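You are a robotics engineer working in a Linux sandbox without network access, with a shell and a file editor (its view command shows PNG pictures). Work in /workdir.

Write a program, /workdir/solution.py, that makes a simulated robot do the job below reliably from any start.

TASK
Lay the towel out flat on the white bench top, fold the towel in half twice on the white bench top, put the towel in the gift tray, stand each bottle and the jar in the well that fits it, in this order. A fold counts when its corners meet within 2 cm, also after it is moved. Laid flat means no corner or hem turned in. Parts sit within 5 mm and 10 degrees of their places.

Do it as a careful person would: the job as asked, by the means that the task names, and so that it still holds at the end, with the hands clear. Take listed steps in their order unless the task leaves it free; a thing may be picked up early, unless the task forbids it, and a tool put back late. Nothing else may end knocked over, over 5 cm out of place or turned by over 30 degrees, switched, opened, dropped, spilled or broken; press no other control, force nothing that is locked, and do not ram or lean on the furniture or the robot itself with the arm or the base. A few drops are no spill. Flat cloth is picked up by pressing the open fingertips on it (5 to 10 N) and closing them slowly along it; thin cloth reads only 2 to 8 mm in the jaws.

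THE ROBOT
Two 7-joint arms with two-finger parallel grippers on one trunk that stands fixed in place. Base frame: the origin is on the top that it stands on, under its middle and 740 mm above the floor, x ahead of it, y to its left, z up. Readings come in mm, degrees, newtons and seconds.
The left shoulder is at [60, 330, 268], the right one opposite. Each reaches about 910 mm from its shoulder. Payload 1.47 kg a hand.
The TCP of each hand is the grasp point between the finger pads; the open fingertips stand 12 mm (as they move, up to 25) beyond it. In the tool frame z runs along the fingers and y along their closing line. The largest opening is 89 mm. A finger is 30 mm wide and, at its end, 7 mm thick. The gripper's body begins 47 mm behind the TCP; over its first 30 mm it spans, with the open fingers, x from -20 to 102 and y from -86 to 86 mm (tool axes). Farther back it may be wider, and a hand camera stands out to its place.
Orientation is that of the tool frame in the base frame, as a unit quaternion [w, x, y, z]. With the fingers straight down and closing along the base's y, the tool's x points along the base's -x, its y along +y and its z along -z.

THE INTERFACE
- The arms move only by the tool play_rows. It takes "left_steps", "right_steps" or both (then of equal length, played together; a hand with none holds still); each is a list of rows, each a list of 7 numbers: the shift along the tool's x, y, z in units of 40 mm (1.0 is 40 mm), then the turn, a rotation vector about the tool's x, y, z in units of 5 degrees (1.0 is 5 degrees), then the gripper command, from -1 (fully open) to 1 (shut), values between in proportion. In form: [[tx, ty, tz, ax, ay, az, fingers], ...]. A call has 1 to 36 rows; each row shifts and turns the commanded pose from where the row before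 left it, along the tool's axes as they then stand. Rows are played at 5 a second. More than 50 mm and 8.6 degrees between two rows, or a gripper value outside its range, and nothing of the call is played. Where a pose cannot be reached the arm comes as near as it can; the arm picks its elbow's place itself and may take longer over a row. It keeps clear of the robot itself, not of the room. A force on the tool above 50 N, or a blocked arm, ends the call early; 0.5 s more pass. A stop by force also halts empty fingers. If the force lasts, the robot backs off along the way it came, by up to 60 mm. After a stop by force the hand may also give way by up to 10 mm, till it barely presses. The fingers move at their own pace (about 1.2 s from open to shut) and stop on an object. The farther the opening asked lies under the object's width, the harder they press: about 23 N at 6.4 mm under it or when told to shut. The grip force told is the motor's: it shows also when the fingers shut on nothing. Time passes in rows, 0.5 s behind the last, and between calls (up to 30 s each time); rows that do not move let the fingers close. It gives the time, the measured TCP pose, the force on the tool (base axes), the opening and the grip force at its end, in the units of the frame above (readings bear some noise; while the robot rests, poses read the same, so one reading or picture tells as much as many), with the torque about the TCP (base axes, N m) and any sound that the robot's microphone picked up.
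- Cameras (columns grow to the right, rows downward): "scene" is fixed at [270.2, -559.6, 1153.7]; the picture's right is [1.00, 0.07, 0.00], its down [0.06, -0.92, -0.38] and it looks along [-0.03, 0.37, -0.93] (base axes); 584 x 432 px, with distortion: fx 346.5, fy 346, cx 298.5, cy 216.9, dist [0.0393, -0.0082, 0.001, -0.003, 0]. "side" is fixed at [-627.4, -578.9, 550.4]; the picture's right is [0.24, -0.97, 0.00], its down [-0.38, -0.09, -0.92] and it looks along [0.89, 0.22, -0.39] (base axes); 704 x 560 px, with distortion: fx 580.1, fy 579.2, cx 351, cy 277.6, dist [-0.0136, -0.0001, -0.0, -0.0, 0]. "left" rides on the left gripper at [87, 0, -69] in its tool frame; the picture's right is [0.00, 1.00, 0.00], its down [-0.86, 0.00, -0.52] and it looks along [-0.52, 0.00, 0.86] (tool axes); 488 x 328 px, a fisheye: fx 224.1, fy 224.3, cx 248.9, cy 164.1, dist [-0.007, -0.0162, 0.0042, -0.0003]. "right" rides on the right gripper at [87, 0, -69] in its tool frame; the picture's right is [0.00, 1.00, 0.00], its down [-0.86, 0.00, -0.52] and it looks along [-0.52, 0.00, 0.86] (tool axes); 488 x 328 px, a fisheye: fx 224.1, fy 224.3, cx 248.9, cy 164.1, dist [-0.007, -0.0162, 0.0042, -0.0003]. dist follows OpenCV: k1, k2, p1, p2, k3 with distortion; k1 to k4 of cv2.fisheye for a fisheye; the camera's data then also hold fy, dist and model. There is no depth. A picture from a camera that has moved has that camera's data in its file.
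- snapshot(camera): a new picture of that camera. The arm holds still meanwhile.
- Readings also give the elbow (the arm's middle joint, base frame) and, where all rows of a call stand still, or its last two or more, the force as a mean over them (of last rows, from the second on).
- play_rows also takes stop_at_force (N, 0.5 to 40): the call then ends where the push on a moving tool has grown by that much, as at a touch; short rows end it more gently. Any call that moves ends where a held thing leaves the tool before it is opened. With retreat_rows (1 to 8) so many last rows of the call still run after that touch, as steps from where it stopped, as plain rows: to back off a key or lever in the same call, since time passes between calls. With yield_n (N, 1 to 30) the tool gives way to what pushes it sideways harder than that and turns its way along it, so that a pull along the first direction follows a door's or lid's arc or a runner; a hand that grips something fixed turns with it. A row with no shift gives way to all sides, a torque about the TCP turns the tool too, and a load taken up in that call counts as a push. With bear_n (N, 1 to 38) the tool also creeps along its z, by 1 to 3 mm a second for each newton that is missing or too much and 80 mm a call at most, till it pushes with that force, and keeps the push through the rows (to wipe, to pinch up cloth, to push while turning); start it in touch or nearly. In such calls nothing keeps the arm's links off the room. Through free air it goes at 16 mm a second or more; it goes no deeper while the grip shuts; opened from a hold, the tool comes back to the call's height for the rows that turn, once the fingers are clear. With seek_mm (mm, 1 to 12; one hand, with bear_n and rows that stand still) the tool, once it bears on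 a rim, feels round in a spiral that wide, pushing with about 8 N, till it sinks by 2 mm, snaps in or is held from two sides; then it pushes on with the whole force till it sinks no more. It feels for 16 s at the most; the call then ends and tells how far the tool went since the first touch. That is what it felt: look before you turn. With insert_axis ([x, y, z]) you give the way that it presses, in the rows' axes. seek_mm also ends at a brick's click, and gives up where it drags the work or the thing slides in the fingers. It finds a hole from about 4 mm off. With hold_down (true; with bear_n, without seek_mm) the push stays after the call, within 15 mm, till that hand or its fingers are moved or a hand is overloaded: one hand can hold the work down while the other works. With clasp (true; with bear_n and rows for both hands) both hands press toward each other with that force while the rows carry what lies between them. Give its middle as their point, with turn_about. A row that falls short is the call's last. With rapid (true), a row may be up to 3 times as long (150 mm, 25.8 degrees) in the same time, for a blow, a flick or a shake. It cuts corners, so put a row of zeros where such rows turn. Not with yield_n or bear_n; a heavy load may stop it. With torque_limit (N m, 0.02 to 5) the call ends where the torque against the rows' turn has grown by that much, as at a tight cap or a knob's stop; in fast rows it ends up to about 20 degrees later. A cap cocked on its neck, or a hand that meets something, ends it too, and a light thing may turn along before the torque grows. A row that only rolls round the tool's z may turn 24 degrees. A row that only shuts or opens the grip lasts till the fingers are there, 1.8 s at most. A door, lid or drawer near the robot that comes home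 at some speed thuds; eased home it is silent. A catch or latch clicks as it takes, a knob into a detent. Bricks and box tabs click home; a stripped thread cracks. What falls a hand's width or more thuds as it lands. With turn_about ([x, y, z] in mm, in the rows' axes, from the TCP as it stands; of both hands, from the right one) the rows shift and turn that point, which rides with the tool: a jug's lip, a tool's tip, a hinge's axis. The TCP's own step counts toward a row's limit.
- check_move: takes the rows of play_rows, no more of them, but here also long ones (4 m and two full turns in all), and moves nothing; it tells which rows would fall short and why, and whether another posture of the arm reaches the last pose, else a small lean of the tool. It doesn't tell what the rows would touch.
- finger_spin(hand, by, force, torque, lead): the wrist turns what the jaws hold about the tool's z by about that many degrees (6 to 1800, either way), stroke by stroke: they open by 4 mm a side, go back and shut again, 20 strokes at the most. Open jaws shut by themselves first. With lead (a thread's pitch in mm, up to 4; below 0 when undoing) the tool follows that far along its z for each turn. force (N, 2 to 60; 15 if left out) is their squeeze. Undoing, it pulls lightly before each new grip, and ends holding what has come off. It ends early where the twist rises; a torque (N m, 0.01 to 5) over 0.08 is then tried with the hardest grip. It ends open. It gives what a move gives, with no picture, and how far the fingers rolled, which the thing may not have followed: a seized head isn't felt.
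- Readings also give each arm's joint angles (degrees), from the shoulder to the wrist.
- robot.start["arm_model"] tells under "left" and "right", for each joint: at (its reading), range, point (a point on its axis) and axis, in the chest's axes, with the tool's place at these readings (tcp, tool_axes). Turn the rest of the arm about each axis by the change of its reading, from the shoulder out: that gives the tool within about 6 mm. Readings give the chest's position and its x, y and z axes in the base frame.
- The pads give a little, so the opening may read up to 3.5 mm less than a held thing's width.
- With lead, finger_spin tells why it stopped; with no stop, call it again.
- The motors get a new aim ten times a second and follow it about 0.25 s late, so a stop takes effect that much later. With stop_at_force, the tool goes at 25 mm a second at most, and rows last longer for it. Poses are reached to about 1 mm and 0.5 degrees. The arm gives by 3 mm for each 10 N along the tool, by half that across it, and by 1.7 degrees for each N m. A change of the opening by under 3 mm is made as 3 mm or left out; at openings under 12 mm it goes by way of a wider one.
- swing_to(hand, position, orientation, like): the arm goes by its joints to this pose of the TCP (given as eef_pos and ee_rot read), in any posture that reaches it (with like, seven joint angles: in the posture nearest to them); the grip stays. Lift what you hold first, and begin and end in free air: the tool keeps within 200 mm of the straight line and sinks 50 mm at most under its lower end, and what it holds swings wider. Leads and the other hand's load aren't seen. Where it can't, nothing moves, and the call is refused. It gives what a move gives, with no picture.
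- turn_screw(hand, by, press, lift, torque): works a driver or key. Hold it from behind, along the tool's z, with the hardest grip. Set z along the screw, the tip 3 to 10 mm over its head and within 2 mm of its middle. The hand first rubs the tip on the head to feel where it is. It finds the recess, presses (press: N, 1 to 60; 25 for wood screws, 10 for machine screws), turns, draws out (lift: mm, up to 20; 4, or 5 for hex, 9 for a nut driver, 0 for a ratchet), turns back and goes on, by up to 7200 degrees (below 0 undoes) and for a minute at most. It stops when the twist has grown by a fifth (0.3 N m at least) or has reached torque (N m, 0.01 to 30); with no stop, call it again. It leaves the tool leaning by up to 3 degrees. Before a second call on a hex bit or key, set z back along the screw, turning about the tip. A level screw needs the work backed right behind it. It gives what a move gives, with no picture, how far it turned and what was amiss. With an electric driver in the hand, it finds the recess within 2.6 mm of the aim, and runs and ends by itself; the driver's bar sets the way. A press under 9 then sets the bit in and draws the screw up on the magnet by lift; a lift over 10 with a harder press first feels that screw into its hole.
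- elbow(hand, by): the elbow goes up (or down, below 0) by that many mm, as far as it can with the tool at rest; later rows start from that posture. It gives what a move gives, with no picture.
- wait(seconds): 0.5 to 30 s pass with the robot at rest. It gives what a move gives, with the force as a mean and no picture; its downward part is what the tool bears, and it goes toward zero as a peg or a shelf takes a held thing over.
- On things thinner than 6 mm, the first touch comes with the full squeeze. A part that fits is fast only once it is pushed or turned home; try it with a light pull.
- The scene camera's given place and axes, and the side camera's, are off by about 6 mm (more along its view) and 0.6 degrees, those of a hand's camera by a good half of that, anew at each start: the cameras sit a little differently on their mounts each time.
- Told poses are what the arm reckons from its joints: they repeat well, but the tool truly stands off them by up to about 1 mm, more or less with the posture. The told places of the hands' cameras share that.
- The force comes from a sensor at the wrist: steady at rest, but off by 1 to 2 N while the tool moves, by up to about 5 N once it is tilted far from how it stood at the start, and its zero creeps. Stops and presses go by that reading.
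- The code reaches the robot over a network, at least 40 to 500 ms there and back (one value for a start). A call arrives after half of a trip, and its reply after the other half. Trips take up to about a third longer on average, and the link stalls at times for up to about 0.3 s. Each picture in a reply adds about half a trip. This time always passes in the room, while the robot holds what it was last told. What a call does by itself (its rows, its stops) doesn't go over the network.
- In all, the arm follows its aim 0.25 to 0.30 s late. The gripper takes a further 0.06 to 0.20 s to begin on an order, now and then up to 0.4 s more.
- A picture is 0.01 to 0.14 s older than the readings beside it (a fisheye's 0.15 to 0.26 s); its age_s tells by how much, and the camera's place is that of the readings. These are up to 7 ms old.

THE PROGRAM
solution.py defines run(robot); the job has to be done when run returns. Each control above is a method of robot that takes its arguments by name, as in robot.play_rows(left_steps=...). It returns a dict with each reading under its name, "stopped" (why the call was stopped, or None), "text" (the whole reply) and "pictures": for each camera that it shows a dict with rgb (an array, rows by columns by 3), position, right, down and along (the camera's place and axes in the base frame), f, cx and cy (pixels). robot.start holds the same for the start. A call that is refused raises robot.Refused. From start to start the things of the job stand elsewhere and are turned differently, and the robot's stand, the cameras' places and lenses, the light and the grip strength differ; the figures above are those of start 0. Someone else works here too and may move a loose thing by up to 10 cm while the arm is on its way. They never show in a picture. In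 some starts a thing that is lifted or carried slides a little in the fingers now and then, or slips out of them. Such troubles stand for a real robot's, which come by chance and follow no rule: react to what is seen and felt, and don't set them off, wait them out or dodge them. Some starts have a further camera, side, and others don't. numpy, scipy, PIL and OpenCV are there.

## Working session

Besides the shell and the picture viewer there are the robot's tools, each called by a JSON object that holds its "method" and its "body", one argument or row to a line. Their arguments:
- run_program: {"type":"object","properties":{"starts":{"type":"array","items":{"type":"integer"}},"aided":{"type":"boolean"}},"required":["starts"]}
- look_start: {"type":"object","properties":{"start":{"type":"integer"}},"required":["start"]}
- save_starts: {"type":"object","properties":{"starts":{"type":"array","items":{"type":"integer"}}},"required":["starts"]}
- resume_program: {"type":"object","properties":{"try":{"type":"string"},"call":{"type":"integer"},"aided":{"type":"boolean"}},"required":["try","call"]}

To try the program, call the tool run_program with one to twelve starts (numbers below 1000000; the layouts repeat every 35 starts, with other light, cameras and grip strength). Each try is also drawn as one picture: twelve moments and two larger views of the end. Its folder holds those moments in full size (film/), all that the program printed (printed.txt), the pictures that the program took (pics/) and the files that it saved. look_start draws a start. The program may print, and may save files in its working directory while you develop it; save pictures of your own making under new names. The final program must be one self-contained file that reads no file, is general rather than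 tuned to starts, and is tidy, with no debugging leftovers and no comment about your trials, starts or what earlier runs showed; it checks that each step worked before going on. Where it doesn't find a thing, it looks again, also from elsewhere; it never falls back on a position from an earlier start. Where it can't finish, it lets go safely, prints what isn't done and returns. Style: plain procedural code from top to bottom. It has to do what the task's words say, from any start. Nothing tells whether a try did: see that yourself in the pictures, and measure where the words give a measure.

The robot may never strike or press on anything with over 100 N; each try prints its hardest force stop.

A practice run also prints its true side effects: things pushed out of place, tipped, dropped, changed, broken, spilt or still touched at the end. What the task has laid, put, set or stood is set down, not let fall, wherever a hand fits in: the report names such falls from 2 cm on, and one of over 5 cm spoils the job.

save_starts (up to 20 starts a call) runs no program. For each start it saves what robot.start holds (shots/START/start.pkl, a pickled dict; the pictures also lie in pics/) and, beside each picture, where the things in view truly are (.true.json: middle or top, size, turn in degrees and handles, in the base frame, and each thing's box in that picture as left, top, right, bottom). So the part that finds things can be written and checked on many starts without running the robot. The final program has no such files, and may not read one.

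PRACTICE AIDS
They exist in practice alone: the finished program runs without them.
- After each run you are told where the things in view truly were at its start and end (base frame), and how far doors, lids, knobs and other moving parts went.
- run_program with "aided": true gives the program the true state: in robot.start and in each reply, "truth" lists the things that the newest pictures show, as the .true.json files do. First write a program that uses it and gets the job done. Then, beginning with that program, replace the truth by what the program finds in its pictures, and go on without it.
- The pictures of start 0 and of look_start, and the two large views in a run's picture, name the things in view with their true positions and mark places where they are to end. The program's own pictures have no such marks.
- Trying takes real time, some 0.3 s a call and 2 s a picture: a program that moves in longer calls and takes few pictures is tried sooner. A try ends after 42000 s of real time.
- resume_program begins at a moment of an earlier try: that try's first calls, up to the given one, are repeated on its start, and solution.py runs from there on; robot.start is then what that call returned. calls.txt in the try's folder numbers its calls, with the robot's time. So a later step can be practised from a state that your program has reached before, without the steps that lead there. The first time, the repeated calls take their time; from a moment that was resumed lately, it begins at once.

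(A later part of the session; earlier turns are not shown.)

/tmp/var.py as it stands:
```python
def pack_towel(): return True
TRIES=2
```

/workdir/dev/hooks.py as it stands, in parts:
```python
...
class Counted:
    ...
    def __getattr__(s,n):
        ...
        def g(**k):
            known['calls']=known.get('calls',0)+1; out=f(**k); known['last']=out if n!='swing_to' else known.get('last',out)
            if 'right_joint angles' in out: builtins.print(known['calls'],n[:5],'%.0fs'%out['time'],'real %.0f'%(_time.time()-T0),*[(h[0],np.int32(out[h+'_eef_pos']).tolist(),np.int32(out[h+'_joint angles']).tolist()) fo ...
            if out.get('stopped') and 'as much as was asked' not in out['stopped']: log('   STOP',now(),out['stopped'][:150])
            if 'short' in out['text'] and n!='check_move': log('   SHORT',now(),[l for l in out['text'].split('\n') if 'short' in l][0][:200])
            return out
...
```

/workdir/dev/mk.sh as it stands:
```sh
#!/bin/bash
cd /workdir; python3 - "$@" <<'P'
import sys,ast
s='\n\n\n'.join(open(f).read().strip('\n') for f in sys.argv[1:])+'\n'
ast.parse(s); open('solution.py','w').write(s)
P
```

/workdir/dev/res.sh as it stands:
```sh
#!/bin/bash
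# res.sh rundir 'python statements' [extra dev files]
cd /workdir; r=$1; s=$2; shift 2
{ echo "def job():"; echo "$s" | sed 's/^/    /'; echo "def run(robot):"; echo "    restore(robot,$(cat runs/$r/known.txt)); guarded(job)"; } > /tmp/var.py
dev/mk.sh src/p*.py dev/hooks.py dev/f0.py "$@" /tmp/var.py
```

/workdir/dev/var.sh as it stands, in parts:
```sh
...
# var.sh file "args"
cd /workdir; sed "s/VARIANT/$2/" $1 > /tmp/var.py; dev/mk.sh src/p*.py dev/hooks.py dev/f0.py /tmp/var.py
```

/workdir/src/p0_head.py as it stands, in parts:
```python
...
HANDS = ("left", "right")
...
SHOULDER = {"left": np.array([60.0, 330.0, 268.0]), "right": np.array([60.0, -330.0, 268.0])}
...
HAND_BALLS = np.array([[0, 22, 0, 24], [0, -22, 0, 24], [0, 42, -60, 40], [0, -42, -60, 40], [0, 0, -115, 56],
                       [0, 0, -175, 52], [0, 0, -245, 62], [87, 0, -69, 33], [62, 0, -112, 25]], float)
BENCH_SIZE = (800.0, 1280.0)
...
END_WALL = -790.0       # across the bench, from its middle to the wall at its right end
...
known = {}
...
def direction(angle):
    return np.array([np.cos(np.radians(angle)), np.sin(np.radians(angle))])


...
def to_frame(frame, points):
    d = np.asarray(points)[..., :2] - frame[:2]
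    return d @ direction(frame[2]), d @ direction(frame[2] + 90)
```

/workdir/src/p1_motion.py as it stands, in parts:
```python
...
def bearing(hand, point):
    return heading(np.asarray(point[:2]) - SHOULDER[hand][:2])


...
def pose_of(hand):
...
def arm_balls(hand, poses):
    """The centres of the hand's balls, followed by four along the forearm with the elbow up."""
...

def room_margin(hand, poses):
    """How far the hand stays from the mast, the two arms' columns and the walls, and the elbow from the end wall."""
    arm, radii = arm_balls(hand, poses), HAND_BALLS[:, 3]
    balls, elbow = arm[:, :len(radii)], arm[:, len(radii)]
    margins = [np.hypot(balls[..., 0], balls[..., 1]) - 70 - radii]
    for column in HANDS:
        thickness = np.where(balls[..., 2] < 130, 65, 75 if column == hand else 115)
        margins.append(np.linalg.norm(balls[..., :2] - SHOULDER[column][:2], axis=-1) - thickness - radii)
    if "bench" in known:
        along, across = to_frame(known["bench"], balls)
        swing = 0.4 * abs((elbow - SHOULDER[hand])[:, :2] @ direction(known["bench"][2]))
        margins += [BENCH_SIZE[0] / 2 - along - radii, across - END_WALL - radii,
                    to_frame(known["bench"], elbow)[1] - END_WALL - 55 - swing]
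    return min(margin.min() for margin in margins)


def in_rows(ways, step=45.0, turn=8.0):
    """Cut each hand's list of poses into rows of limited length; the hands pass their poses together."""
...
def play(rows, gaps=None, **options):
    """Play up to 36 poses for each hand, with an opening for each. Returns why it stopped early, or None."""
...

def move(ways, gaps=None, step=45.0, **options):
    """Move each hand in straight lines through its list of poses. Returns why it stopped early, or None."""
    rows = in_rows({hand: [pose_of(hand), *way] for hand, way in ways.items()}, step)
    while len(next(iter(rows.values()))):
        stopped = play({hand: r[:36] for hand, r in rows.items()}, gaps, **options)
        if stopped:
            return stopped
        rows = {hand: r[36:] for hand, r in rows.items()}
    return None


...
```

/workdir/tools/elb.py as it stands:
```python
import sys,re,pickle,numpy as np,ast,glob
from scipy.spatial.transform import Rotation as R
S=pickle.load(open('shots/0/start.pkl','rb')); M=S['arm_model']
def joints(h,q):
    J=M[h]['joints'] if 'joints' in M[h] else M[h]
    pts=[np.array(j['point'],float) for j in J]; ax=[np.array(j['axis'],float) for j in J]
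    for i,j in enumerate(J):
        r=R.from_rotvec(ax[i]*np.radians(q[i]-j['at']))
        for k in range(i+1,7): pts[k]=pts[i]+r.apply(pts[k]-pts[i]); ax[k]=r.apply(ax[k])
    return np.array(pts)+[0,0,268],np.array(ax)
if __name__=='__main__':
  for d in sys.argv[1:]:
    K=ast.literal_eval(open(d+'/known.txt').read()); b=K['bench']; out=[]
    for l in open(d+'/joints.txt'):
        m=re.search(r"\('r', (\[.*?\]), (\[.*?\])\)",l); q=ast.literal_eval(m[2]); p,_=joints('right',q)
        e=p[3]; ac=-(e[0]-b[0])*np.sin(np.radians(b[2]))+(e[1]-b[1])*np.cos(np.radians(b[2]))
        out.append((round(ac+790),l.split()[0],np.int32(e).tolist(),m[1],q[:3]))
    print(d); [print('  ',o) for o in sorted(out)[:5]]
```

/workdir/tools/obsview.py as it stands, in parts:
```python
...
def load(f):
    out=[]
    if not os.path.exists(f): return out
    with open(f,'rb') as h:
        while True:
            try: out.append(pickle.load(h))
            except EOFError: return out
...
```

```bash
cd /workdir; python3 - <<'P'
s=open('tools/elb.py').read()
s=s.replace("""    J=M[h]['joints'] if 'joints' in M[h] else M[h]
    pts=[np.array(j['point'],float) for j in J]; ax=[np.array(j['axis'],float) for j in J]
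    for i,j in enumerate(J):
        r=R.from_rotvec(ax[i]*np.radians(q[i]-j['at']))""","""    J=M[h]
    pts=list(np.array(J['point'],float)); ax=list(np.array(J['axis'],float))
    for i in range(7):
        r=R.from_rotvec(ax[i]*np.radians(q[i]-J['at'][i]))""")
open('tools/elb.py','w').write(s)
P
python3 tools/elb.py runs/083_start{60,48,57,39,79,104} runs/082_start{83,54}
```

```text
runs/083_start60
   (-10, '100', [142, -604, 348], '[380, -215, 250]', [98, -80, -55])
   (11, '96', [27, -584, 419], '[262, -314, 206]', [73, -65, -55])
   (13, '97', [28, -581, 423], '[262, -313, 206]', [73, -64, -55])
   (13, '98', [28, -581, 423], '[262, -313, 205]', [73, -64, -55])
   (25, '94', [78, -570, 442], '[319, -321, 200]', [83, -58, -64])
runs/083_start48
   (51, '68', [97, -529, 485], '[481, -278, 161]', [86, -44, -79])
   (52, '70', [85, -528, 488], '[480, -278, 230]', [83, -45, -69])
   (84, '53', [-67, -496, 479], '[321, -335, 168]', [43, -52, -41])
   (93, '57', [-52, -486, 494], '[309, -337, 94]', [42, -46, -52])
   (95, '55', [-46, -485, 498], '[309, -337, 94]', [43, -45, -51])
runs/083_start57
   (128, '57', [-94, -517, 440], '[312, -392, 168]', [41, -61, -49])
   (135, '62', [-77, -510, 461], '[288, -393, 49]', [40, -52, -72])
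   (135, '63', [-77, -510, 461], '[288, -393, 49]', [40, -52, -72])
   (137, '59', [-107, -508, 437], '[287, -393, 94]', [36, -60, -60])
   (137, '61', [-107, -508, 437], '[287, -393, 93]', [36, -60, -60])
runs/083_start39
   (23, '77', [45, -597, 398], '[185, -208, 156]', [79, -71, -45])
   (25, '79', [58, -595, 403], '[186, -207, 230]', [83, -71, -36])
   (63, '32', [-22, -556, 441], '[13, -168, 230]', [76, -63, 29])
   (64, '62', [37, -555, 460], '[32, -181, 158]', [89, -59, 21])
   (66, '30', [-19, -554, 447], '[13, -168, 154]', [78, -61, 36])
runs/083_start79
   (627, '72', [278, -457, 425], '[670, -607, 212]', [-31, 48, 3])
   (641, '39', [291, -424, 429], '[701, -588, 58]', [-22, 47, -1])
   (641, '40', [291, -424, 429], '[701, -589, 59]', [-22, 47, -1])
   (646, '41', [286, -422, 438], '[700, -588, 78]', [-22, 45, -1])
   (656, '74', [273, -420, 454], '[704, -557, 212]', [-23, 41, 0])
runs/083_start104
   (567, '43', [242, -450, 470], '[622, -504, 55]', [-40, 38, 28])
   (567, '44', [242, -450, 470], '[622, -504, 55]', [-40, 38, 28])
   (574, '45', [234, -448, 478], '[622, -503, 76]', [-41, 36, 29])
   (579, '107', [320, -346, 411], '[736, -364, 73]', [-4, 51, 2])
   (579, '108', [320, -346, 411], '[737, -364, 74]', [-4, 51, 2])
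runs/082_start83
   (158, '98', [-95, -442, 495], '[305, -420, 379]', [29, -49, -26])
   (207, '26', [-37, -393, 542], '[354, -284, 341]', [30, -33, -7])
   (207, '31', [-37, -393, 542], '[355, -284, 341]', [30, -33, -7])
   (209, '23', [-44, -390, 540], '[308, -276, 157]', [28, -34, -5])
   (223, '44', [63, -377, 561], '[459, -299, 194]', [47, -14, -41])
runs/082_start54
   (129, '39', [-108, -500, 444], '[288, -354, 150]', [37, -61, -42])
   (130, '35', [-78, -500, 469], '[318, -353, 194]', [42, -55, -40])
   (130, '42', [-78, -500, 469], '[320, -354, 194]', [42, -55, -40])
   (132, '37', [-111, -497, 444], '[287, -354, 149]', [36, -61, -42])
   (148, '40', [-77, -482, 483], '[287, -353, 74]', [36, -49, -54])
```

```bash
cd /workdir; python3 - <<'P'
s=open('src/p1_motion.py').read()
s=s.replace('''def room_margin(hand, poses):
    """How far the hand stays from the mast, the two arms' columns and the walls, and the elbow from the end wall."""''','''def wall_distance(points):
    """How far points are from the nearer of the walls behind the bench and at its right end, once these are known."""
    if "bench" not in known:
        return np.full(np.shape(points)[:-1], np.inf)
    along, across = to_frame(known["bench"], points)
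    return np.minimum(BENCH_SIZE[0] / 2 - along, across - END_WALL)


def room_margin(hand, poses):
    """How far the hand stays from the mast, the two arms' columns and the walls, and the elbow from the walls."""''')
s=s.replace('''    margins = [np.hypot(balls[..., 0], balls[..., 1]) - 70 - radii]
''','''    margins = [np.hypot(balls[..., 0], balls[..., 1]) - 70 - radii, wall_distance(balls) - radii, wall_distance(elbow) - 90]
''')
s=s.replace('''    if "bench" in known:
        along, across = to_frame(known["bench"], balls)
        swing = 0.4 * abs((elbow - SHOULDER[hand])[:, :2] @ direction(known["bench"][2]))
        margins += [BENCH_SIZE[0] / 2 - along - radii, across - END_WALL - radii,
                    to_frame(known["bench"], elbow)[1] - END_WALL - 55 - swing]
''','')
s=s.replace('''def move(ways, gaps=None, step=45.0, **options):
    """Move each hand in straight lines through its list of poses. Returns why it stopped early, or None."""
    rows = in_rows({hand: [pose_of(hand), *way] for hand, way in ways.items()}, step)
    while len(next(iter(rows.values()))):
        stopped = play({hand: r[:36] for hand, r in rows.items()}, gaps, **options)
        if stopped:
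            return stopped
        rows = {hand: r[36:] for hand, r in rows.items()}
    return None
''','''def elbow_swing(hand, rows):
    """For an arm that stands by a wall, how much turning has moved its elbow by each of these rows."""
    poses = np.vstack([pose_of(hand), rows])
    turning = abs(np.diff(poses[:, 3])) + abs(np.diff([bearing(hand, p) for p in poses]))
    return np.cumsum(turning) * (wall_distance(SHOULDER[hand]) < 380)


def keep_elbow_in(hand):
    """Raise an elbow that has swung out toward a wall."""
    plain = arm_balls(hand, pose_of(hand))[0, len(HAND_BALLS)]
    if wall_distance(known["reading"][hand + "_elbow"]) < min(150, wall_distance(plain) - 20):
        known["reading"] = known["robot"].elbow(hand=hand, by=200)


def move(ways, gaps=None, step=45.0, **options):
    """Move each hand in straight lines through its list of poses. Returns why it stopped early, or None."""
    rows = in_rows({hand: [pose_of(hand), *way] for hand, way in ways.items()}, step)
    while len(next(iter(rows.values()))):
        swings = {hand: elbow_swing(hand, r[:36]) for hand, r in rows.items()}
        count = max(1, min((swing < 60).sum() for swing in swings.values()))
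        stopped = play({hand: r[:count] for hand, r in rows.items()}, gaps, **options)
        if stopped:
            return stopped
        for hand in rows:
            if swings[hand][count - 1] > 15:
                keep_elbow_in(hand)
        rows = {hand: r[count:] for hand, r in rows.items()}
    return None
''')
open('src/p1_motion.py','w').write(s)
s=open('dev/hooks.py').read()
s=s.replace("np.int32(out[h+'_joint angles']).tolist()) for h in HANDS],","np.int32(out[h+'_joint angles']).tolist()) for h in HANDS],'wall',[int(min(999,wall_distance(out[h+'_elbow']))) for h in HANDS],")
s=s.replace("out if n!='swing_to' else","out if n not in ('swing_to','elbow') else")
open('dev/hooks.py','w').write(s)
P
dev/mk.sh src/p*.py dev/hooks.py /tmp/var.py
```

```text
(no output)
```

{"method": "run_program", "body": {
  "starts": [60,48,39],
  "aided": true
}}

```text
start 60: the program ran to its end; ended at 333 s after 193 calls; force stops 0; side effects: none; picture: runs/084_start60/film.png
truly, at the start (base frame, mm): towel middle [274.0, 456.0, 20.0], its own corners [[295.0, 395.0, 3.0], [364.0, 497.0, 3.0], [184.0, 542.0, 3.0], [302.0, 379.0, 49.0]], 31% lying open; white bench top top [320.0, 200.0, 0.0], turned -90.0 degrees; tray top [328.0, -150.0, 5.0], turned -90.0 degrees; round conditioner bottle middle [232.0, -297.0, 44.0], turned -92.0 degrees; small shampoo bottle middle [170.0, -321.0, 51.0], turned 59.0 degrees; small mask jar middle [367.0, -337.0, 23.0], turned 119.0 degrees; gift tray middle [360.0, -150.0, 13.0], turned -90.0 degrees
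truly, at the end (base frame, mm): towel middle [274.0, 456.0, 20.0], its own corners [[295.0, 395.0, 3.0], [364.0, 497.0, 3.0], [184.0, 542.0, 3.0], [302.0, 379.0, 49.0]], 31% lying open; white bench top top [320.0, 200.0, 0.0], turned -90.0 degrees; tray top [328.0, -150.0, 5.0], turned -90.0 degrees; round conditioner bottle middle [500.0, -82.0, 49.0], turned -17.0 degrees; small shampoo bottle middle [500.0, -144.0, 56.0], turned -89.0 degrees; small mask jar middle [501.0, -213.0, 28.0], turned 31.0 degrees

start 48: the program ran to its end; ended at 210 s after 146 calls; force stops 0; side effects: none; picture: runs/084_start48/film.png
truly, at the start (base frame, mm): towel middle [316.0, 502.0, 22.0], its own corners [[312.0, 445.0, 3.0], [397.0, 529.0, 3.0], [220.0, 607.0, 3.0], [284.0, 377.0, 14.0]], 30% lying open; white bench top top [320.0, 200.0, 0.0], turned -90.0 degrees; tray top [328.0, -150.0, 5.0], turned -90.0 degrees; round conditioner bottle middle [383.0, -334.0, 44.0], turned 79.0 degrees; small shampoo bottle middle [461.0, -300.0, 51.0], turned -140.0 degrees; small mask jar middle [310.0, -337.0, 23.0], turned 162.0 degrees; gift tray middle [360.0, -150.0, 13.0], turned -90.0 degrees
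truly, at the end (base frame, mm): towel middle [316.0, 502.0, 22.0], its own corners [[312.0, 445.0, 3.0], [397.0, 529.0, 3.0], [220.0, 607.0, 3.0], [284.0, 377.0, 14.0]], 30% lying open; white bench top top [320.0, 200.0, 0.0], turned -90.0 degrees; tray top [328.0, -150.0, 5.0], turned -90.0 degrees; round conditioner bottle middle [499.0, -84.0, 49.0], turned 124.0 degrees; small shampoo bottle middle [499.0, -143.0, 56.0], turned -90.0 degrees; small mask jar middle [500.0, -214.0, 28.0], turned 131.0 degrees

start 39: the program ran to its end; ended at 473 s after 442 calls; force stops 0; side effects: none; picture: runs/084_start39/film.png
truly, at the start (base frame, mm): towel middle [363.0, 371.0, 19.0], its own corners [[389.0, 316.0, 3.0], [444.0, 416.0, 3.0], [225.0, 452.0, 3.0], [351.0, 237.0, 4.0]], 33% lying open; white bench top top [320.0, 150.0, 0.0], turned -90.0 degrees; tray top [328.0, -200.0, 5.0], turned -90.0 degrees; round conditioner bottle middle [426.0, -450.0, 44.0], turned 12.0 degrees; small shampoo bottle middle [576.0, -286.0, 51.0], turned 63.0 degrees; small mask jar middle [82.0, -226.0, 23.0], turned -134.0 degrees; gift tray middle [360.0, -200.0, 13.0], turned -90.0 degrees
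truly, at the end (base frame, mm): towel middle [363.0, 371.0, 19.0], its own corners [[389.0, 316.0, 3.0], [444.0, 416.0, 3.0], [225.0, 452.0, 3.0], [351.0, 237.0, 4.0]], 33% lying open; white bench top top [320.0, 150.0, 0.0], turned -90.0 degrees; tray top [328.0, -200.0, 5.0], turned -90.0 degrees; round conditioner bottle middle [501.0, -133.0, 49.0], turned -63.0 degrees; small shampoo bottle middle [441.0, -429.0, 13.0], turned -29.0 degrees; small mask jar middle [500.0, -264.0, 28.0], turned -74.0 degrees; gift tray middle [360.0, -200.0, 13.0], turned -90.0 degrees
Not done: standing the bottles and the jar in their wells (not in its well: the shampoo bottle).
```

```bash
cd /workdir; for d in runs/084_*; do echo == $d; grep -E "STOP|SHORT|NOT|Trouble|None|ASIDE|DRAW|WOUND|, 90\)|Error" $d/log.txt | cut -c1-220; tail -1 $d/log.txt | cut -c1-100; grep -B1 elbow $d/joints.txt | sed "s/('l'.*) ('r'//" | head -24; done; python3 tools/elb.py runs/084_*
```

```text
== runs/084_start39
[c88 116s] take jar None r [299, -226, 177, 75] gap 61.5/0N F[-1, 1, -1]
   STOP [c129 171s] stopped in row 5 (right hand): the held thing left the tool; the commanded pose is now the measured one
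[c131 173s] well shampoo bottle [499.6, -194.6, 90.3] [500.7, -192.6, 90.3] ([636.0, -308.0, 13.0], 70.0, 90)
[c137 181s] look shampoo bottle ([635.5, -307.0, 340.0], 0.0, 38) ([636.0, -308.0, 13.0], 70.0, 90)
[c139 182s] look shampoo bottle ([635.5, -307.0, 340.0], 0.0, 38) ([636.0, -308.0, 13.0], 70.0, 90)
[c147 198s] take shampoo bottle ([635.5, -307.0, 32.0, 160.0, 0.0, 0.0], 38.0, None, 'm', 12.5, 'ahead', -0.5) r [635, -307, 52, 160] gap 37.2/27N F[0, 0, -1]
[c152 207s] ASIDE shampoo bottle [333.1, -385.3, 32.0, 63.6, 0.0, 0.0] ([333.0, -387.0, 13.0], -27.0, 90)
[c155 211s] look shampoo bottle ([333.1, -385.3, 240.0], 0.0, 38) ([333.0, -387.0, 13.0], -27.0, 90)
[c157 212s] look shampoo bottle ([333.1, -385.3, 240.0], 0.0, 38) ([333.0, -387.0, 13.0], -27.0, 90)
[c167 231s] take shampoo bottle ([328.1, -393.9, 32.0, -120.0, -25.0, 0.0], 38.0, None, 'm', 74.4, 'ahead', -9.5) r [328, -394, 52, -120] gap 38.1/27N F[0, -2, 0]
[c171 238s] ASIDE shampoo bottle [333.1, -385.3, 61.0, -116.4, 65.0, 0.0] ([427.0, -416.0, 16.0], -38.0, 90)
[c178 247s] look shampoo bottle ([441.2, -429.8, 61.2], 0.0, 0) ([441.0, -429.0, 13.0], -29.0, 90)
[c180 248s] look shampoo bottle ([439.8, -430.1, 61.2], 0.0, 0) ([441.0, -429.0, 13.0], -29.0, 90)
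[c188 258s] take shampoo bottle None r [440, -430, 194, 61] gap 88.4/0N F[0, 0, 0]
[c193 262s] look shampoo bottle ([439.3, -430.2, 60.2], 0.0, 0) ([441.0, -429.0, 13.0], -29.0, 90)
[c195 264s] look shampoo bottle ([439.4, -429.7, 61.3], 0.0, 0) ([441.0, -429.0, 13.0], -29.0, 90)
[c200 268s] take shampoo bottle None r [439, -429, 194, 61] gap 88.4/0N F[0, 0, 0]
[c203 271s] look shampoo bottle ([438.9, -429.7, 61.5], 0.0, 0) ([441.0, -429.0, 13.0], -29.0, 90)
[c205 272s] look shampoo bottle ([439.4, -429.4, 60.0], 0.0, 0) ([441.0, -429.0, 13.0], -29.0, 90)
[c210 276s] take shampoo bottle None r [439, -429, 194, 60] gap 88.4/0N F[0, 0, 0]
[c213 279s] look shampoo bottle ([439.4, -429.5, 59.4], 0.0, 0) ([441.0, -429.0, 13.0], -29.0, 90)
[c215 280s] look shampoo bottle ([439.3, -430.7, 60.7], 0.0, 0) ([441.0, -429.0, 13.0], -29.0, 90)
[c220 284s] take shampoo bottle None r [440, -430, 194, 61] gap 88.4/0N F[0, 0, 0]
[c223 287s] look shampoo bottle ([438.9, -430.7, 60.1], 0.0, 0) ([441.0, -429.0, 13.0], -29.0, 90)
[c225 288s] look shampoo bottle ([439.2, -430.1, 62.3], 0.0, 0) ([441.0, -429.0, 13.0], -29.0, 90)
[c230 293s] take shampoo bottle None r [440, -430, 195, 63] gap 88.4/0N F[0, 0, 0]
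[c233 295s] look shampoo bottle ([439.1, -430.4, 61.4], 0.0, 0) ([441.0, -429.0, 13.0], -29.0, 90)
[c235 296s] look shampoo bottle ([439.2, -430.8, 61.1], 0.0, 0) ([441.0, -429.0, 13.0], -29.0, 90)
[c240 301s] take shampoo bottle None r [440, -431, 194, 61] gap 88.4/0N F[0, 0, 0]
[c243 303s] look shampoo bottle ([439.0, -430.1, 60.4], 0.0, 0) ([441.0, -429.0, 13.0], -29.0, 90)
[c245 304s] look shampoo bottle ([439.2, -430.3, 60.7], 0.0, 0) ([441.0, -429.0, 13.0], -29.0, 90)
[c250 309s] take shampoo bottle None r [438, -430, 193, 61] gap 88.4/0N F[0, 0, 0]
[c253 312s] look shampoo bottle ([438.6, -430.1, 59.4], 0.0, 0) ([441.0, -429.0, 13.0], -29.0, 90)
[c255 313s] look shampoo bottle ([438.5, -430.2, 60.3], 0.0, 0) ([441.0, -429.0, 13.0], -29.0, 90)
[c260 317s] take shampoo bottle None r [438, -430, 194, 60] gap 88.4/0N F[0, 0, 0]
[c263 320s] look shampoo bottle ([438.9, -430.2, 60.9], 0.0, 0) ([441.0, -429.0, 13.0], -29.0, 90)
[c265 321s] look shampoo bottle ([439.7, -429.4, 61.7], 0.0, 0) ([441.0, -429.0, 13.0], -29.0, 90)
[c270 325s] take shampoo bottle None r [441, -430, 195, 62] gap 88.4/0N F[0, 0, 0]
[c273 328s] look shampoo bottle ([439.2, -430.2, 61.4], 0.0, 0) ([441.0, -429.0, 13.0], -29.0, 90)
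    raise Trouble(f"not in its well: the {' and the '.join(missing)}")
<run_path>.Trouble: not in its well: the shampoo bottle
[c282 338s] look shampoo bottle ([438.3, -430.1, 61.5], 0.0, 0) ([441.0, -429.0, 13.0], -29.0, 90)
[c288 345s] look shampoo bottle ([439.3, -429.4, 58.9], 0.0, 0) ([441.0, -429.0, 13.0], -29.0, 90)
[c293 350s] take shampoo bottle None r [440, -430, 194, 59] gap 88.4/0N F[0, 0, 0]
[c296 352s] look shampoo bottle ([439.6, -429.4, 61.1], 0.0, 0) ([441.0, -429.0, 13.0], -29.0, 90)
[c298 354s] look shampoo bottle ([439.3, -429.8, 61.6], 0.0, 0) ([441.0, -429.0, 13.0], -29.0, 90)
[c303 358s] take shampoo bottle None r [439, -429, 194, 62] gap 88.4/0N F[0, 0, 0]
[c306 360s] look shampoo bottle ([438.9, -430.0, 60.4], 0.0, 0) ([441.0, -429.0, 13.0], -29.0, 90)
[c308 362s] look shampoo bottle ([439.2, -430.2, 61.9], 0.0, 0) ([441.0, -429.0, 13.0], -29.0, 90)
[c313 366s] take shampoo bottle None r [440, -430, 194, 62] gap 88.4/0N F[0, 0, 0]
[c316 368s] look shampoo bottle ([439.0, -430.5, 61.4], 0.0, 0) ([441.0, -429.0, 13.0], -29.0, 90)
[c318 370s] look shampoo bottle ([439.0, -430.7, 61.6], 0.0, 0) ([441.0, -429.0, 13.0], -29.0, 90)
[c323 374s] take shampoo bottle None r [439, -431, 195, 62] gap 88.4/0N F[0, 0, 0]
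[c326 377s] look shampoo bottle ([438.7, -430.5, 63.1], 0.0, 0) ([441.0, -429.0, 13.0], -29.0, 90)
[c328 378s] look shampoo bottle ([439.0, -429.9, 61.0], 0.0, 0) ([441.0, -429.0, 13.0], -29.0, 90)
[c333 382s] take shampoo bottle None r [439, -430, 194, 61] gap 88.4/0N F[0, 0, 0]
[c336 385s] look shampoo bottle ([439.0, -427.9, 60.0], 0.0, 38) ([441.0, -429.0, 13.0], -29.0, 90)
[c338 386s] look shampoo bottle ([439.0, -430.1, 60.8], 0.0, 0) ([441.0, -429.0, 13.0], -29.0, 90)
[c343 390s] take shampoo bottle None r [439, -429, 193, 61] gap 88.4/0N F[0, 0, 0]
[c346 393s] look shampoo bottle ([439.0, -428.1, 60.0], 0.0, 38) ([441.0, -429.0, 13.0], -29.0, 90)
[c348 394s] look shampoo bottle ([439.5, -429.6, 60.6], 0.0, 0) ([441.0, -429.0, 13.0], -29.0, 90)
[c353 398s] take shampoo bottle None r [440, -430, 194, 61] gap 88.4/0N F[0, 0, 0]
[c356 401s] look shampoo bottle ([438.9, -429.8, 60.8], 0.0, 0) ([441.0, -429.0, 13.0], -29.0, 90)
[c358 402s] look shampoo bottle ([439.1, -429.9, 62.3], 0.0, 0) ([441.0, -429.0, 13.0], -29.0, 90)
[c363 407s] take shampoo bottle None r [439, -429, 194, 62] gap 88.4/0N F[0, 0, 0]
[c366 409s] look shampoo bottle ([439.1, -429.8, 60.0], 0.0, 0) ([441.0, -429.0, 13.0], -29.0, 90)
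[c368 410s] look shampoo bottle ([439.3, -430.4, 61.1], 0.0, 0) ([441.0, -429.0, 13.0], -29.0, 90)
[c373 415s] take shampoo bottle None r [439, -430, 193, 61] gap 88.4/0N F[0, 0, 0]
[c376 418s] look shampoo bottle ([439.1, -430.1, 61.5], 0.0, 0) ([441.0, -429.0, 13.0], -29.0, 90)
[c378 419s] look shampoo bottle ([439.3, -430.1, 62.1], 0.0, 0) ([441.0, -429.0, 13.0], -29.0, 90)
[c383 423s] take shampoo bottle None r [439, -430, 194, 62] gap 88.4/0N F[0, 0, 0]
[c386 426s] look shampoo bottle ([439.6, -430.1, 61.0], 0.0, 0) ([441.0, -429.0, 13.0], -29.0, 90)
[c388 427s] look shampoo bottle ([439.5, -430.0, 60.6], 0.0, 0) ([441.0, -429.0, 13.0], -29.0, 90)
[c393 431s] take shampoo bottle None r [439, -430, 194, 61] gap 88.4/0N F[0, 0, 0]
[c396 434s] look shampoo bottle ([438.5, -430.5, 61.5], 0.0, 0) ([441.0, -429.0, 13.0], -29.0, 90)
[c398 435s] look shampoo bottle ([439.2, -430.5, 61.9], 0.0, 0) ([441.0, -429.0, 13.0], -29.0, 90)
[c403 440s] take shampoo bottle None r [439, -430, 194, 62] gap 88.4/0N F[0, 0, 0]
[c406 442s] look shampoo bottle ([438.7, -430.1, 60.6], 0.0, 0) ([441.0, -429.0, 13.0], -29.0, 90)
[c408 443s] look shampoo bottle ([439.0, -430.3, 61.9], 0.0, 0) ([441.0, -429.0, 13.0], -29.0, 90)
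[c413 448s] take shampoo bottle None r [439, -431, 193, 62] gap 88.4/0N F[0, 0, 0]
[c416 450s] look shampoo bottle ([439.5, -429.6, 60.9], 0.0, 0) ([441.0, -429.0, 13.0], -29.0, 90)
[c418 452s] look shampoo bottle ([439.5, -430.1, 60.4], 0.0, 0) ([441.0, -429.0, 13.0], -29.0, 90)
[c423 456s] take shampoo bottle None r [439, -429, 194, 61] gap 88.4/0N F[0, 0, 0]
[c426 459s] look shampoo bottle ([438.9, -430.1, 59.0], 0.0, 0) ([441.0, -429.0, 13.0], -29.0, 90)
[c428 460s] look shampoo bottle ([439.1, -430.0, 60.5], 0.0, 0) ([441.0, -429.0, 13.0], -29.0, 90)
[c433 464s] take shampoo bottle None r [440, -430, 194, 61] gap 88.4/0N F[0, 0, 0]
[c436 467s] look shampoo bottle ([439.1, -429.8, 60.2], 0.0, 0) ([441.0, -429.0, 13.0], -29.0, 90)
    raise Trouble(f"not in its well: the {' and the '.join(missing)}")
<run_path>.Trouble: not in its well: the shampoo bottle
[c442 473s] clear_hands
35 play_ 42s real 35 , [12, -166, 158], [78, -61, 35, 166, 19, 80, 123]) wall [805, 65]
36 elbow 43s real 36 , [13, -166, 158], [109, -51, 5, 166, -3, 76, 147]) wall [805, 102]
--
41 play_ 47s real 40 , [251, -138, 183], [85, -40, -26, 155, -32, 71, 123]) wall [804, 134]
42 elbow 48s real 40 , [252, -138, 183], [80, -38, -21, 155, -29, 69, 120]) wall [804, 143]
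43 play_ 50s real 42 , [368, -382, 199], [54, -60, -47, 154, -55, 77, 84]) wall [807, 73]
44 elbow 51s real 43 , [368, -381, 199], [19, -42, -21, 158, -31, 55, 63]) wall [807, 219]
--
73 play_ 94s real 81 , [34, -180, 157], [80, -62, 28, 168, 15, 82, 130]) wall [805, 59]
74 elbow 95s real 82 , [34, -180, 157], [97, -57, 12, 168, 2, 80, 144]) wall [805, 72]
--
77 play_ 99s real 86 , [191, -126, 174], [102, -49, -46, 153, -24, 75, 55]) wall [807, 104]
78 elbow 101s real 87 , [191, -126, 174], [76, -37, -23, 155, -7, 70, 38]) wall [807, 149]
--
90 play_ 119s real 97 , [241, -217, 180], [82, -64, -34, 162, -38, 84, -48]) wall [807, 43]
91 elbow 120s real 98 , [242, -217, 179], [55, -54, -13, 165, -20, 72, -66]) wall [807, 112]
92 play_ 122s real 99 , [187, -209, 157], [67, -63, -36, 167, -19, 78, -111]) wall [806, 53]
93 elbow 123s real 100 , [187, -210, 157], [43, -53, -13, 168, 0, 74, -131]) wall [807, 139]
== runs/084_start48
   STOP [c67 94s] stopped in row 8 (right hand): the held thing left the tool; the commanded pose is now the measured one
[c91 130s] take jar None r [387, -338, 169, -120] gap 62.4/0N F[0, 0, 0]
[c146 210s] clear_hands
57 play_ 78s real 70 , [315, -303, 169], [36, -49, -24, 163, -28, 62, 77]) wall [752, 119]
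58 elbow 79s real 71 , [315, -303, 169], [17, -46, -6, 165, -13, 57, 64]) wall [752, 193]
--
103 play_ 146s real 118 , [319, -345, 168], [29, -46, -31, 160, -25, 64, 18]) wall [754, 135]
104 elbow 147s real 118 , [319, -345, 168], [15, -42, -18, 160, -14, 60, 9]) wall [754, 191]
== runs/084_start60
[c81 137s] STILL WOUND right [-6.8, 1.2, 36.8, 115.6, -16.3, 68.3, 111.9]
[c93 158s] take shampoo bottle ([170.7, -321.4, 80.1, -0.0, -24.0, 0.0], 45.9, None, 'm', 12.5, 'ahead', 0.4) r [170, -322, 101, 0] gap 36.3/27N F[0, 0, -1]
[c97 166s] ASIDE shampoo bottle [330.4, -334.9, 80.1, -1.0, -24.0, 0.0] ([331.0, -335.0, 51.0], 58.0, 0)
[c125 210s] look shampoo bottle ([500.3, -193.7, 90.0], 26.0, 26) ([502.0, -199.0, 70.0], -175.0, 90)
[c127 212s] look shampoo bottle ([500.3, -197.7, 90.0], 26.0, 26) ([502.0, -199.0, 70.0], -175.0, 90)
[c134 226s] take shampoo bottle ([500.3, -177.7, 64.5, 90.0, 15.0, 0.0], 26.0, None, 'm', 6.7, 'ahead', -20.6) r [501, -177, 84, 90] gap 24.8/17N F[0, 0, -1]
[c141 241s] ASIDE shampoo bottle [330.4, -334.9, 32.0, -106.0, 15.0, 0.0] ([338.0, -312.0, 19.0], 161.0, 90)
[c148 250s] look shampoo bottle ([340.4, -312.9, 250.0], 0.0, 26) ([338.0, -312.0, 19.0], 161.0, 90)
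[c150 252s] look shampoo bottle ([340.4, -312.9, 250.0], 0.0, 26) ([338.0, -312.0, 19.0], 161.0, 90)
[c157 267s] take shampoo bottle ([337.0, -322.3, 32.0, -110.0, -25.0, 0.0], 26.0, None, 'm', 113.4, 'ahead', -10.5) r [337, -323, 52, -110] gap 25.7/18N F[0, 0, -1]
[c161 277s] ASIDE shampoo bottle [330.4, -334.9, 61.0, -106.0, 65.0, 0.0] ([327.0, -348.0, 51.0], -110.0, 0)
[c193 333s] clear_hands
37 play_ 59s real 49 , [301, -281, 183], [40, -45, -27, 157, -17, 69, 43]) wall [837, 133]
38 elbow 60s real 49 , [301, -281, 183], [22, -41, -11, 157, -5, 67, 32]) wall [837, 197]
--
103 play_ 176s real 140 , [307, -319, 202], [33, -59, -28, 162, -25, 69, 3]) wall [837, 118]
104 elbow 177s real 141 , [307, -319, 202], [13, -54, -11, 163, -8, 64, -11]) wall [837, 206]
--
168 play_ 289s real 232 , [328, -323, 201], [36, -53, -31, 158, -27, 67, 15]) wall [837, 119]
169 elbow 290s real 233 , [327, -323, 200], [16, -47, -14, 159, -11, 61, 1]) wall [837, 201]
runs/084_start39
   (44, '90', [55, -575, 435], '[241, -217, 180]', [82, -64, -34])
   (50, '76', [88, -569, 442], '[104, -147, 171]', [94, -64, -13])
   (55, '92', [-6, -564, 438], '[187, -209, 157]', [67, -63, -36])
   (61, '73', [-5, -559, 446], '[34, -180, 157]', [80, -62, 28])
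   (66, '35', [-18, -554, 447], '[12, -166, 158]', [78, -61, 35])
runs/084_start48
   (121, '57', [-80, -458, 496], '[315, -303, 169]', [36, -49, -24])
   (139, '103', [-83, -440, 503], '[319, -345, 168]', [29, -46, -31])
   (139, '74', [-180, -440, 403], '[275, -392, 230]', [18, -71, -36])
   (151, '72', [-181, -429, 411], '[275, -393, 156]', [14, -68, -46])
   (156, '102', [-87, -424, 508], '[322, -339, 170]', [25, -45, -26])
runs/084_start60
   (121, '103', [-117, -474, 458], '[307, -319, 202]', [33, -59, -28])
   (121, '168', [-91, -473, 480], '[328, -323, 201]', [36, -53, -31])
   (135, '37', [-58, -460, 508], '[301, -281, 183]', [40, -45, -27])
   (156, '171', [-84, -438, 504], '[326, -346, 193]', [29, -46, -29])
   (156, '88', [-127, -438, 472], '[169, -321, 149]', [25, -56, -22])
```

```bash
cd /workdir; grep -E "^(16[5-9]|17[0-4]) " runs/084_start39/joints.txt | sed "s/('l'.*) ('r'//"; sed -n '165,174p' runs/084_start39/calls.txt | cut -c1-250; cat > /tmp/o.py <<'P'
import pickle,sys,numpy as np
from PIL import Image,ImageDraw
d=sys.argv[1]; calls=[int(c) for c in sys.argv[2:]]
O=[]; f=open(d+'/obs.pkl','rb')
while True:
    try: O.append(pickle.load(f))
    except EOFError: break
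ims=[]
for o in O:
    if o['call'] in calls:
        im=Image.fromarray(o['cam']['rgb']); ImageDraw.Draw(im).text((2,2),str(o['call']),fill='yellow'); ims.append(im)
W=Image.new('RGB',(488*min(3,len(ims)),328*((len(ims)+2)//3)))
for k,im in enumerate(ims): W.paste(im,(488*(k%3),328*(k//3)))
W.save('view/a.png')
P
cp /tmp/o.py tools/calls.py; python3 tools/calls.py runs/084_start39 139 157 178; grep -E "c(7[0-9]|8[0-9]|9[0-9]) " runs/084_start39/log.txt | cut -c1-200;  grep -E "c(6[0-9]|7[0-9]|8[0-9]|9[0-9]) " runs/084_start48/log.txt | cut -c1-200
```

```text
165 play_ 227s real 185 , [328, -393, 32], [-48, -9, 25, 165, 58, 34, 43]) wall [807, 304]
166 play_ 230s real 187 , [329, -393, 32], [-48, -9, 25, 165, 58, 34, 43]) wall [807, 303]
167 play_ 231s real 188 , [328, -394, 52], [-49, -15, 24, 166, 54, 39, 47]) wall [807, 327]
168 play_ 235s real 193 , [333, -385, 105], [-83, -55, 105, 138, 3, 71, 120]) wall [807, 543]
169 play_ 235s real 193 , [334, -384, 95], [-84, -56, 107, 138, 4, 70, 120]) wall [807, 546]
170 play_ 236s real 194 , [333, -384, 91], [-84, -56, 107, 138, 4, 69, 120]) wall [807, 546]
171 play_ 238s real 196 , [332, -385, 91], [-84, -56, 107, 139, 4, 69, 120]) wall [807, 547]
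172 play_ 240s real 197 , [332, -385, 190], [-73, -52, 89, 138, -4, 79, 114]) wall [807, 526]
173 play_ 242s real 199 , [347, -320, 213], [-39, -45, 44, 147, 15, 70, 90]) wall [807, 434]
165 227.1 s play_rows
166 229.8 s play_rows
167 230.8 s play_rows
168 234.6 s play_rows
169 235.4 s play_rows
170 236.4 s play_rows
171 238.2 s play_rows
172 239.6 s play_rows
173 242.2 s play_rows
174 242.2 s snapshot
[c70 88s] look conditioner bottle ([501.1, -132.7, -0.0], 5.0, 0) ([501.0, -133.0, 49.0], -63.0, 0)
[c75 95s] look jar ([83.0, -226.0, 0.2], 0.0, 0) ([82.0, -226.0, 23.0], -134.0, 0)
[c88 116s] take jar None r [299, -226, 177, 75] gap 61.5/0N F[-1, 1, -1]
[c96 125s] look jar ([141.7, -181.8, -0.1], 0.0, 0) ([141.0, -182.0, 23.0], -135.0, 0)
[c98 126s] look jar ([140.8, -181.9, -0.1], 0.0, 0) ([141.0, -182.0, 23.0], -135.0, 0)
[c66 94s] take jar ([310.0, -336.7, 49.0, -0.0, 0.0, 0.0], 46.0, 330, 'm', 15.0, 'ahead', 0.0) r [310, -337, 70, 0] gap 46.1/20N F[0, 0, 0]
   STOP [c67 94s] stopped in row 8 (right hand): the held thing left the tool; the commanded pose is now the measured one
[c69 98s] well jar [499.8, -213.3, 89.9] [499.8, -213.7, 89.9] ([387.0, -339.0, 23.0], -168.0, 0)
[c70 101s] seat jar r [500, -213, 94, 60] gap 38.8/0N F[0, 0, 0]
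[c77 110s] look jar ([386.8, -339.2, 0.0], 0.0, 0) ([387.0, -339.0, 23.0], -168.0, 0)
[c79 112s] look jar ([387.0, -338.8, -0.0], 0.0, 0) ([387.0, -339.0, 23.0], -168.0, 0)
[c91 130s] take jar None r [387, -338, 169, -120] gap 62.4/0N F[0, 0, 0]
[c98 138s] look jar ([300.7, -345.9, 0.1], 0.0, 0) ([301.0, -346.0, 23.0], -170.0, 0)
```

View /workdir/view/a.png

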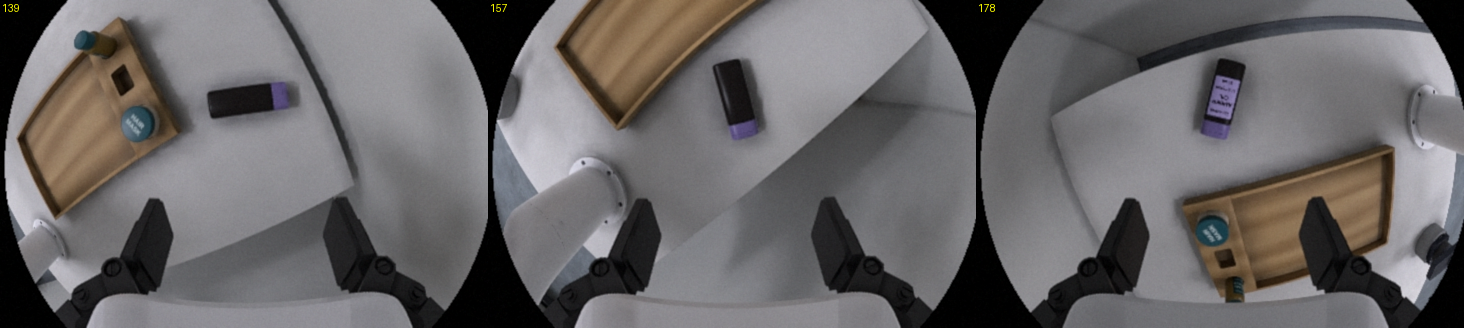

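```bash
cd /workdir; dev/res.sh 084_start39 'known["gap"]["right"]=19
shot("scene","a"); shot("right","a")
try: shot("side","a")
except Exception: pass
log(known["reading"]["text"])
p=np.array([333.1, -385.3, 86.0, -116.4, 65.0, 0.0])
go({"right":[p]},step=25); log(known["reading"]["text"])
known["reading"]=known["robot"].wait(seconds=1); log(known["reading"]["text"])
move({"right":[at_height(p,49)]},step=5,stop_at_force=3); log(known["reading"]["text"])
shot("scene","a"); shot("right","a")'
```

```text
(no output)
```

{"method": "resume_program", "body": {
  "try": "084_start39",
  "call": 168,
  "aided": true
}}

```text
start 39: the program ran to its end; ended at 239 s after 8 calls; force stops 0; side effects: gt shampoo is still touched; picture: runs/085_start39/film.png
truly, at the start (base frame, mm): towel middle [363.0, 371.0, 19.0], its own corners [[389.0, 316.0, 3.0], [444.0, 416.0, 3.0], [225.0, 452.0, 3.0], [351.0, 237.0, 4.0]], 33% lying open; white bench top top [320.0, 150.0, 0.0], turned -90.0 degrees; tray top [328.0, -200.0, 5.0], turned -90.0 degrees; round conditioner bottle middle [426.0, -450.0, 44.0], turned 12.0 degrees; small shampoo bottle middle [576.0, -286.0, 51.0], turned 63.0 degrees; small mask jar middle [82.0, -226.0, 23.0], turned -134.0 degrees; gift tray middle [360.0, -200.0, 13.0], turned -90.0 degrees
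truly, at the end (base frame, mm): towel middle [363.0, 371.0, 19.0], its own corners [[389.0, 316.0, 3.0], [444.0, 416.0, 3.0], [225.0, 452.0, 3.0], [351.0, 237.0, 4.0]], 33% lying open; white bench top top [320.0, 150.0, 0.0], turned -90.0 degrees; tray top [328.0, -200.0, 5.0], turned -90.0 degrees; round conditioner bottle middle [501.0, -133.0, 49.0], turned -63.0 degrees; small shampoo bottle middle [331.0, -391.0, 55.0], turned -31.0 degrees; small mask jar middle [500.0, -264.0, 28.0], turned -74.0 degrees; gift tray middle [360.0, -200.0, 13.0], turned -90.0 degrees
```

```bash
cd /workdir; grep -v "^left\|^chest" runs/085*/log.txt | cut -c1-260; python3 tools/calls.py runs/085_start39 1 2 3 4 5 6 7 8 9
```

```text
[c1 235s] #0 a ([[389, 316, 3], [444, 416, 3], [225, 452, 3], [351, 237, 4]], 0.33, 87.0)
[c2 235s] #1 a ([[389, 316, 3], [444, 416, 3], [225, 452, 3], [351, 237, 4]], 0.33, 87.0)
[c3 235s] #2 a ([[389, 316, 3], [444, 416, 3], [225, 452, 3], [351, 237, 4]], 0.33, 87.0)
time: 234.6
right_eef_pos: [333.9, -385.0, 105.8]
right_ee_rot: [-0.458, -0.441, 0.719, -0.282]
right_contact_force: [-1.2, 1.9, -1.7]
right_torque: [-0.4, 0.07, 0.25]
right_finger_gap: 36.4
right_finger_force: 3.5
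right_joint angles: [-83.3, -55.5, 105.2, 138.5, 3.3, 71.9, 120.5]
right_elbow: [81.1, -76.9, 423.0]
right joints allow a turn about the tool's z of: [70.0, -330.0]
time: 236.1
right_eef_pos: [334.7, -384.8, 94.6]
right_ee_rot: [-0.455, -0.445, 0.717, -0.284]
right_contact_force: [-0.3, 4.2, 28.7]
right_torque: [-0.32, 0.26, 0.22]
right_finger_gap: 36.7
right_finger_force: 27.7
right_joint angles: [-84.3, -56.2, 107.1, 138.5, 4.3, 70.4, 120.8]
right_elbow: [85.0, -74.1, 418.0]
right joints allow a turn about the tool's z of: [70.0, -330.0]
time: 237.7
right_eef_pos: [334.7, -384.9, 94.6]
right_ee_rot: [-0.456, -0.444, 0.717, -0.284]
right_contact_force: [-0.2, 4.1, 28.6]
right_mean force: [-0.2, 4.18, 28.76]
right_torque: [-0.33, 0.26, 0.21]
right_finger_gap: 36.7
right_finger_force: 28.4
right_joint angles: [-84.2, -56.2, 107.1, 138.6, 4.3, 70.4, 120.8]
right_elbow: [85.0, -74.1, 418.0]
time: 238.7
right_eef_pos: [333.7, -385.1, 93.4]
right_ee_rot: [-0.456, -0.444, 0.718, -0.283]
right_contact_force: [-0.9, 2.2, -2.7]
right_torque: [-0.41, 0.08, 0.23]
right_finger_gap: 36.7
right_finger_force: 28.3
right_joint angles: [-84.1, -56.4, 107.2, 138.7, 4.6, 70.3, 120.8]
right_elbow: [83.8, -72.9, 416.9]
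right joints allow a turn about the tool's z of: [70.0, -330.0]
stopped in row 2 (right hand): the force on the tool changed by as much as was asked; the commanded pose now lies on the row's line, as far along as the tool got
[c7 239s] #3 a ([[389, 316, 3], [444, 416, 3], [225, 452, 3], [351, 237, 4]], 0.33, 87.0)
[c8 239s] #4 a ([[389, 316, 3], [444, 416, 3], [225, 452, 3], [351, 237, 4]], 0.33, 87.0)
```

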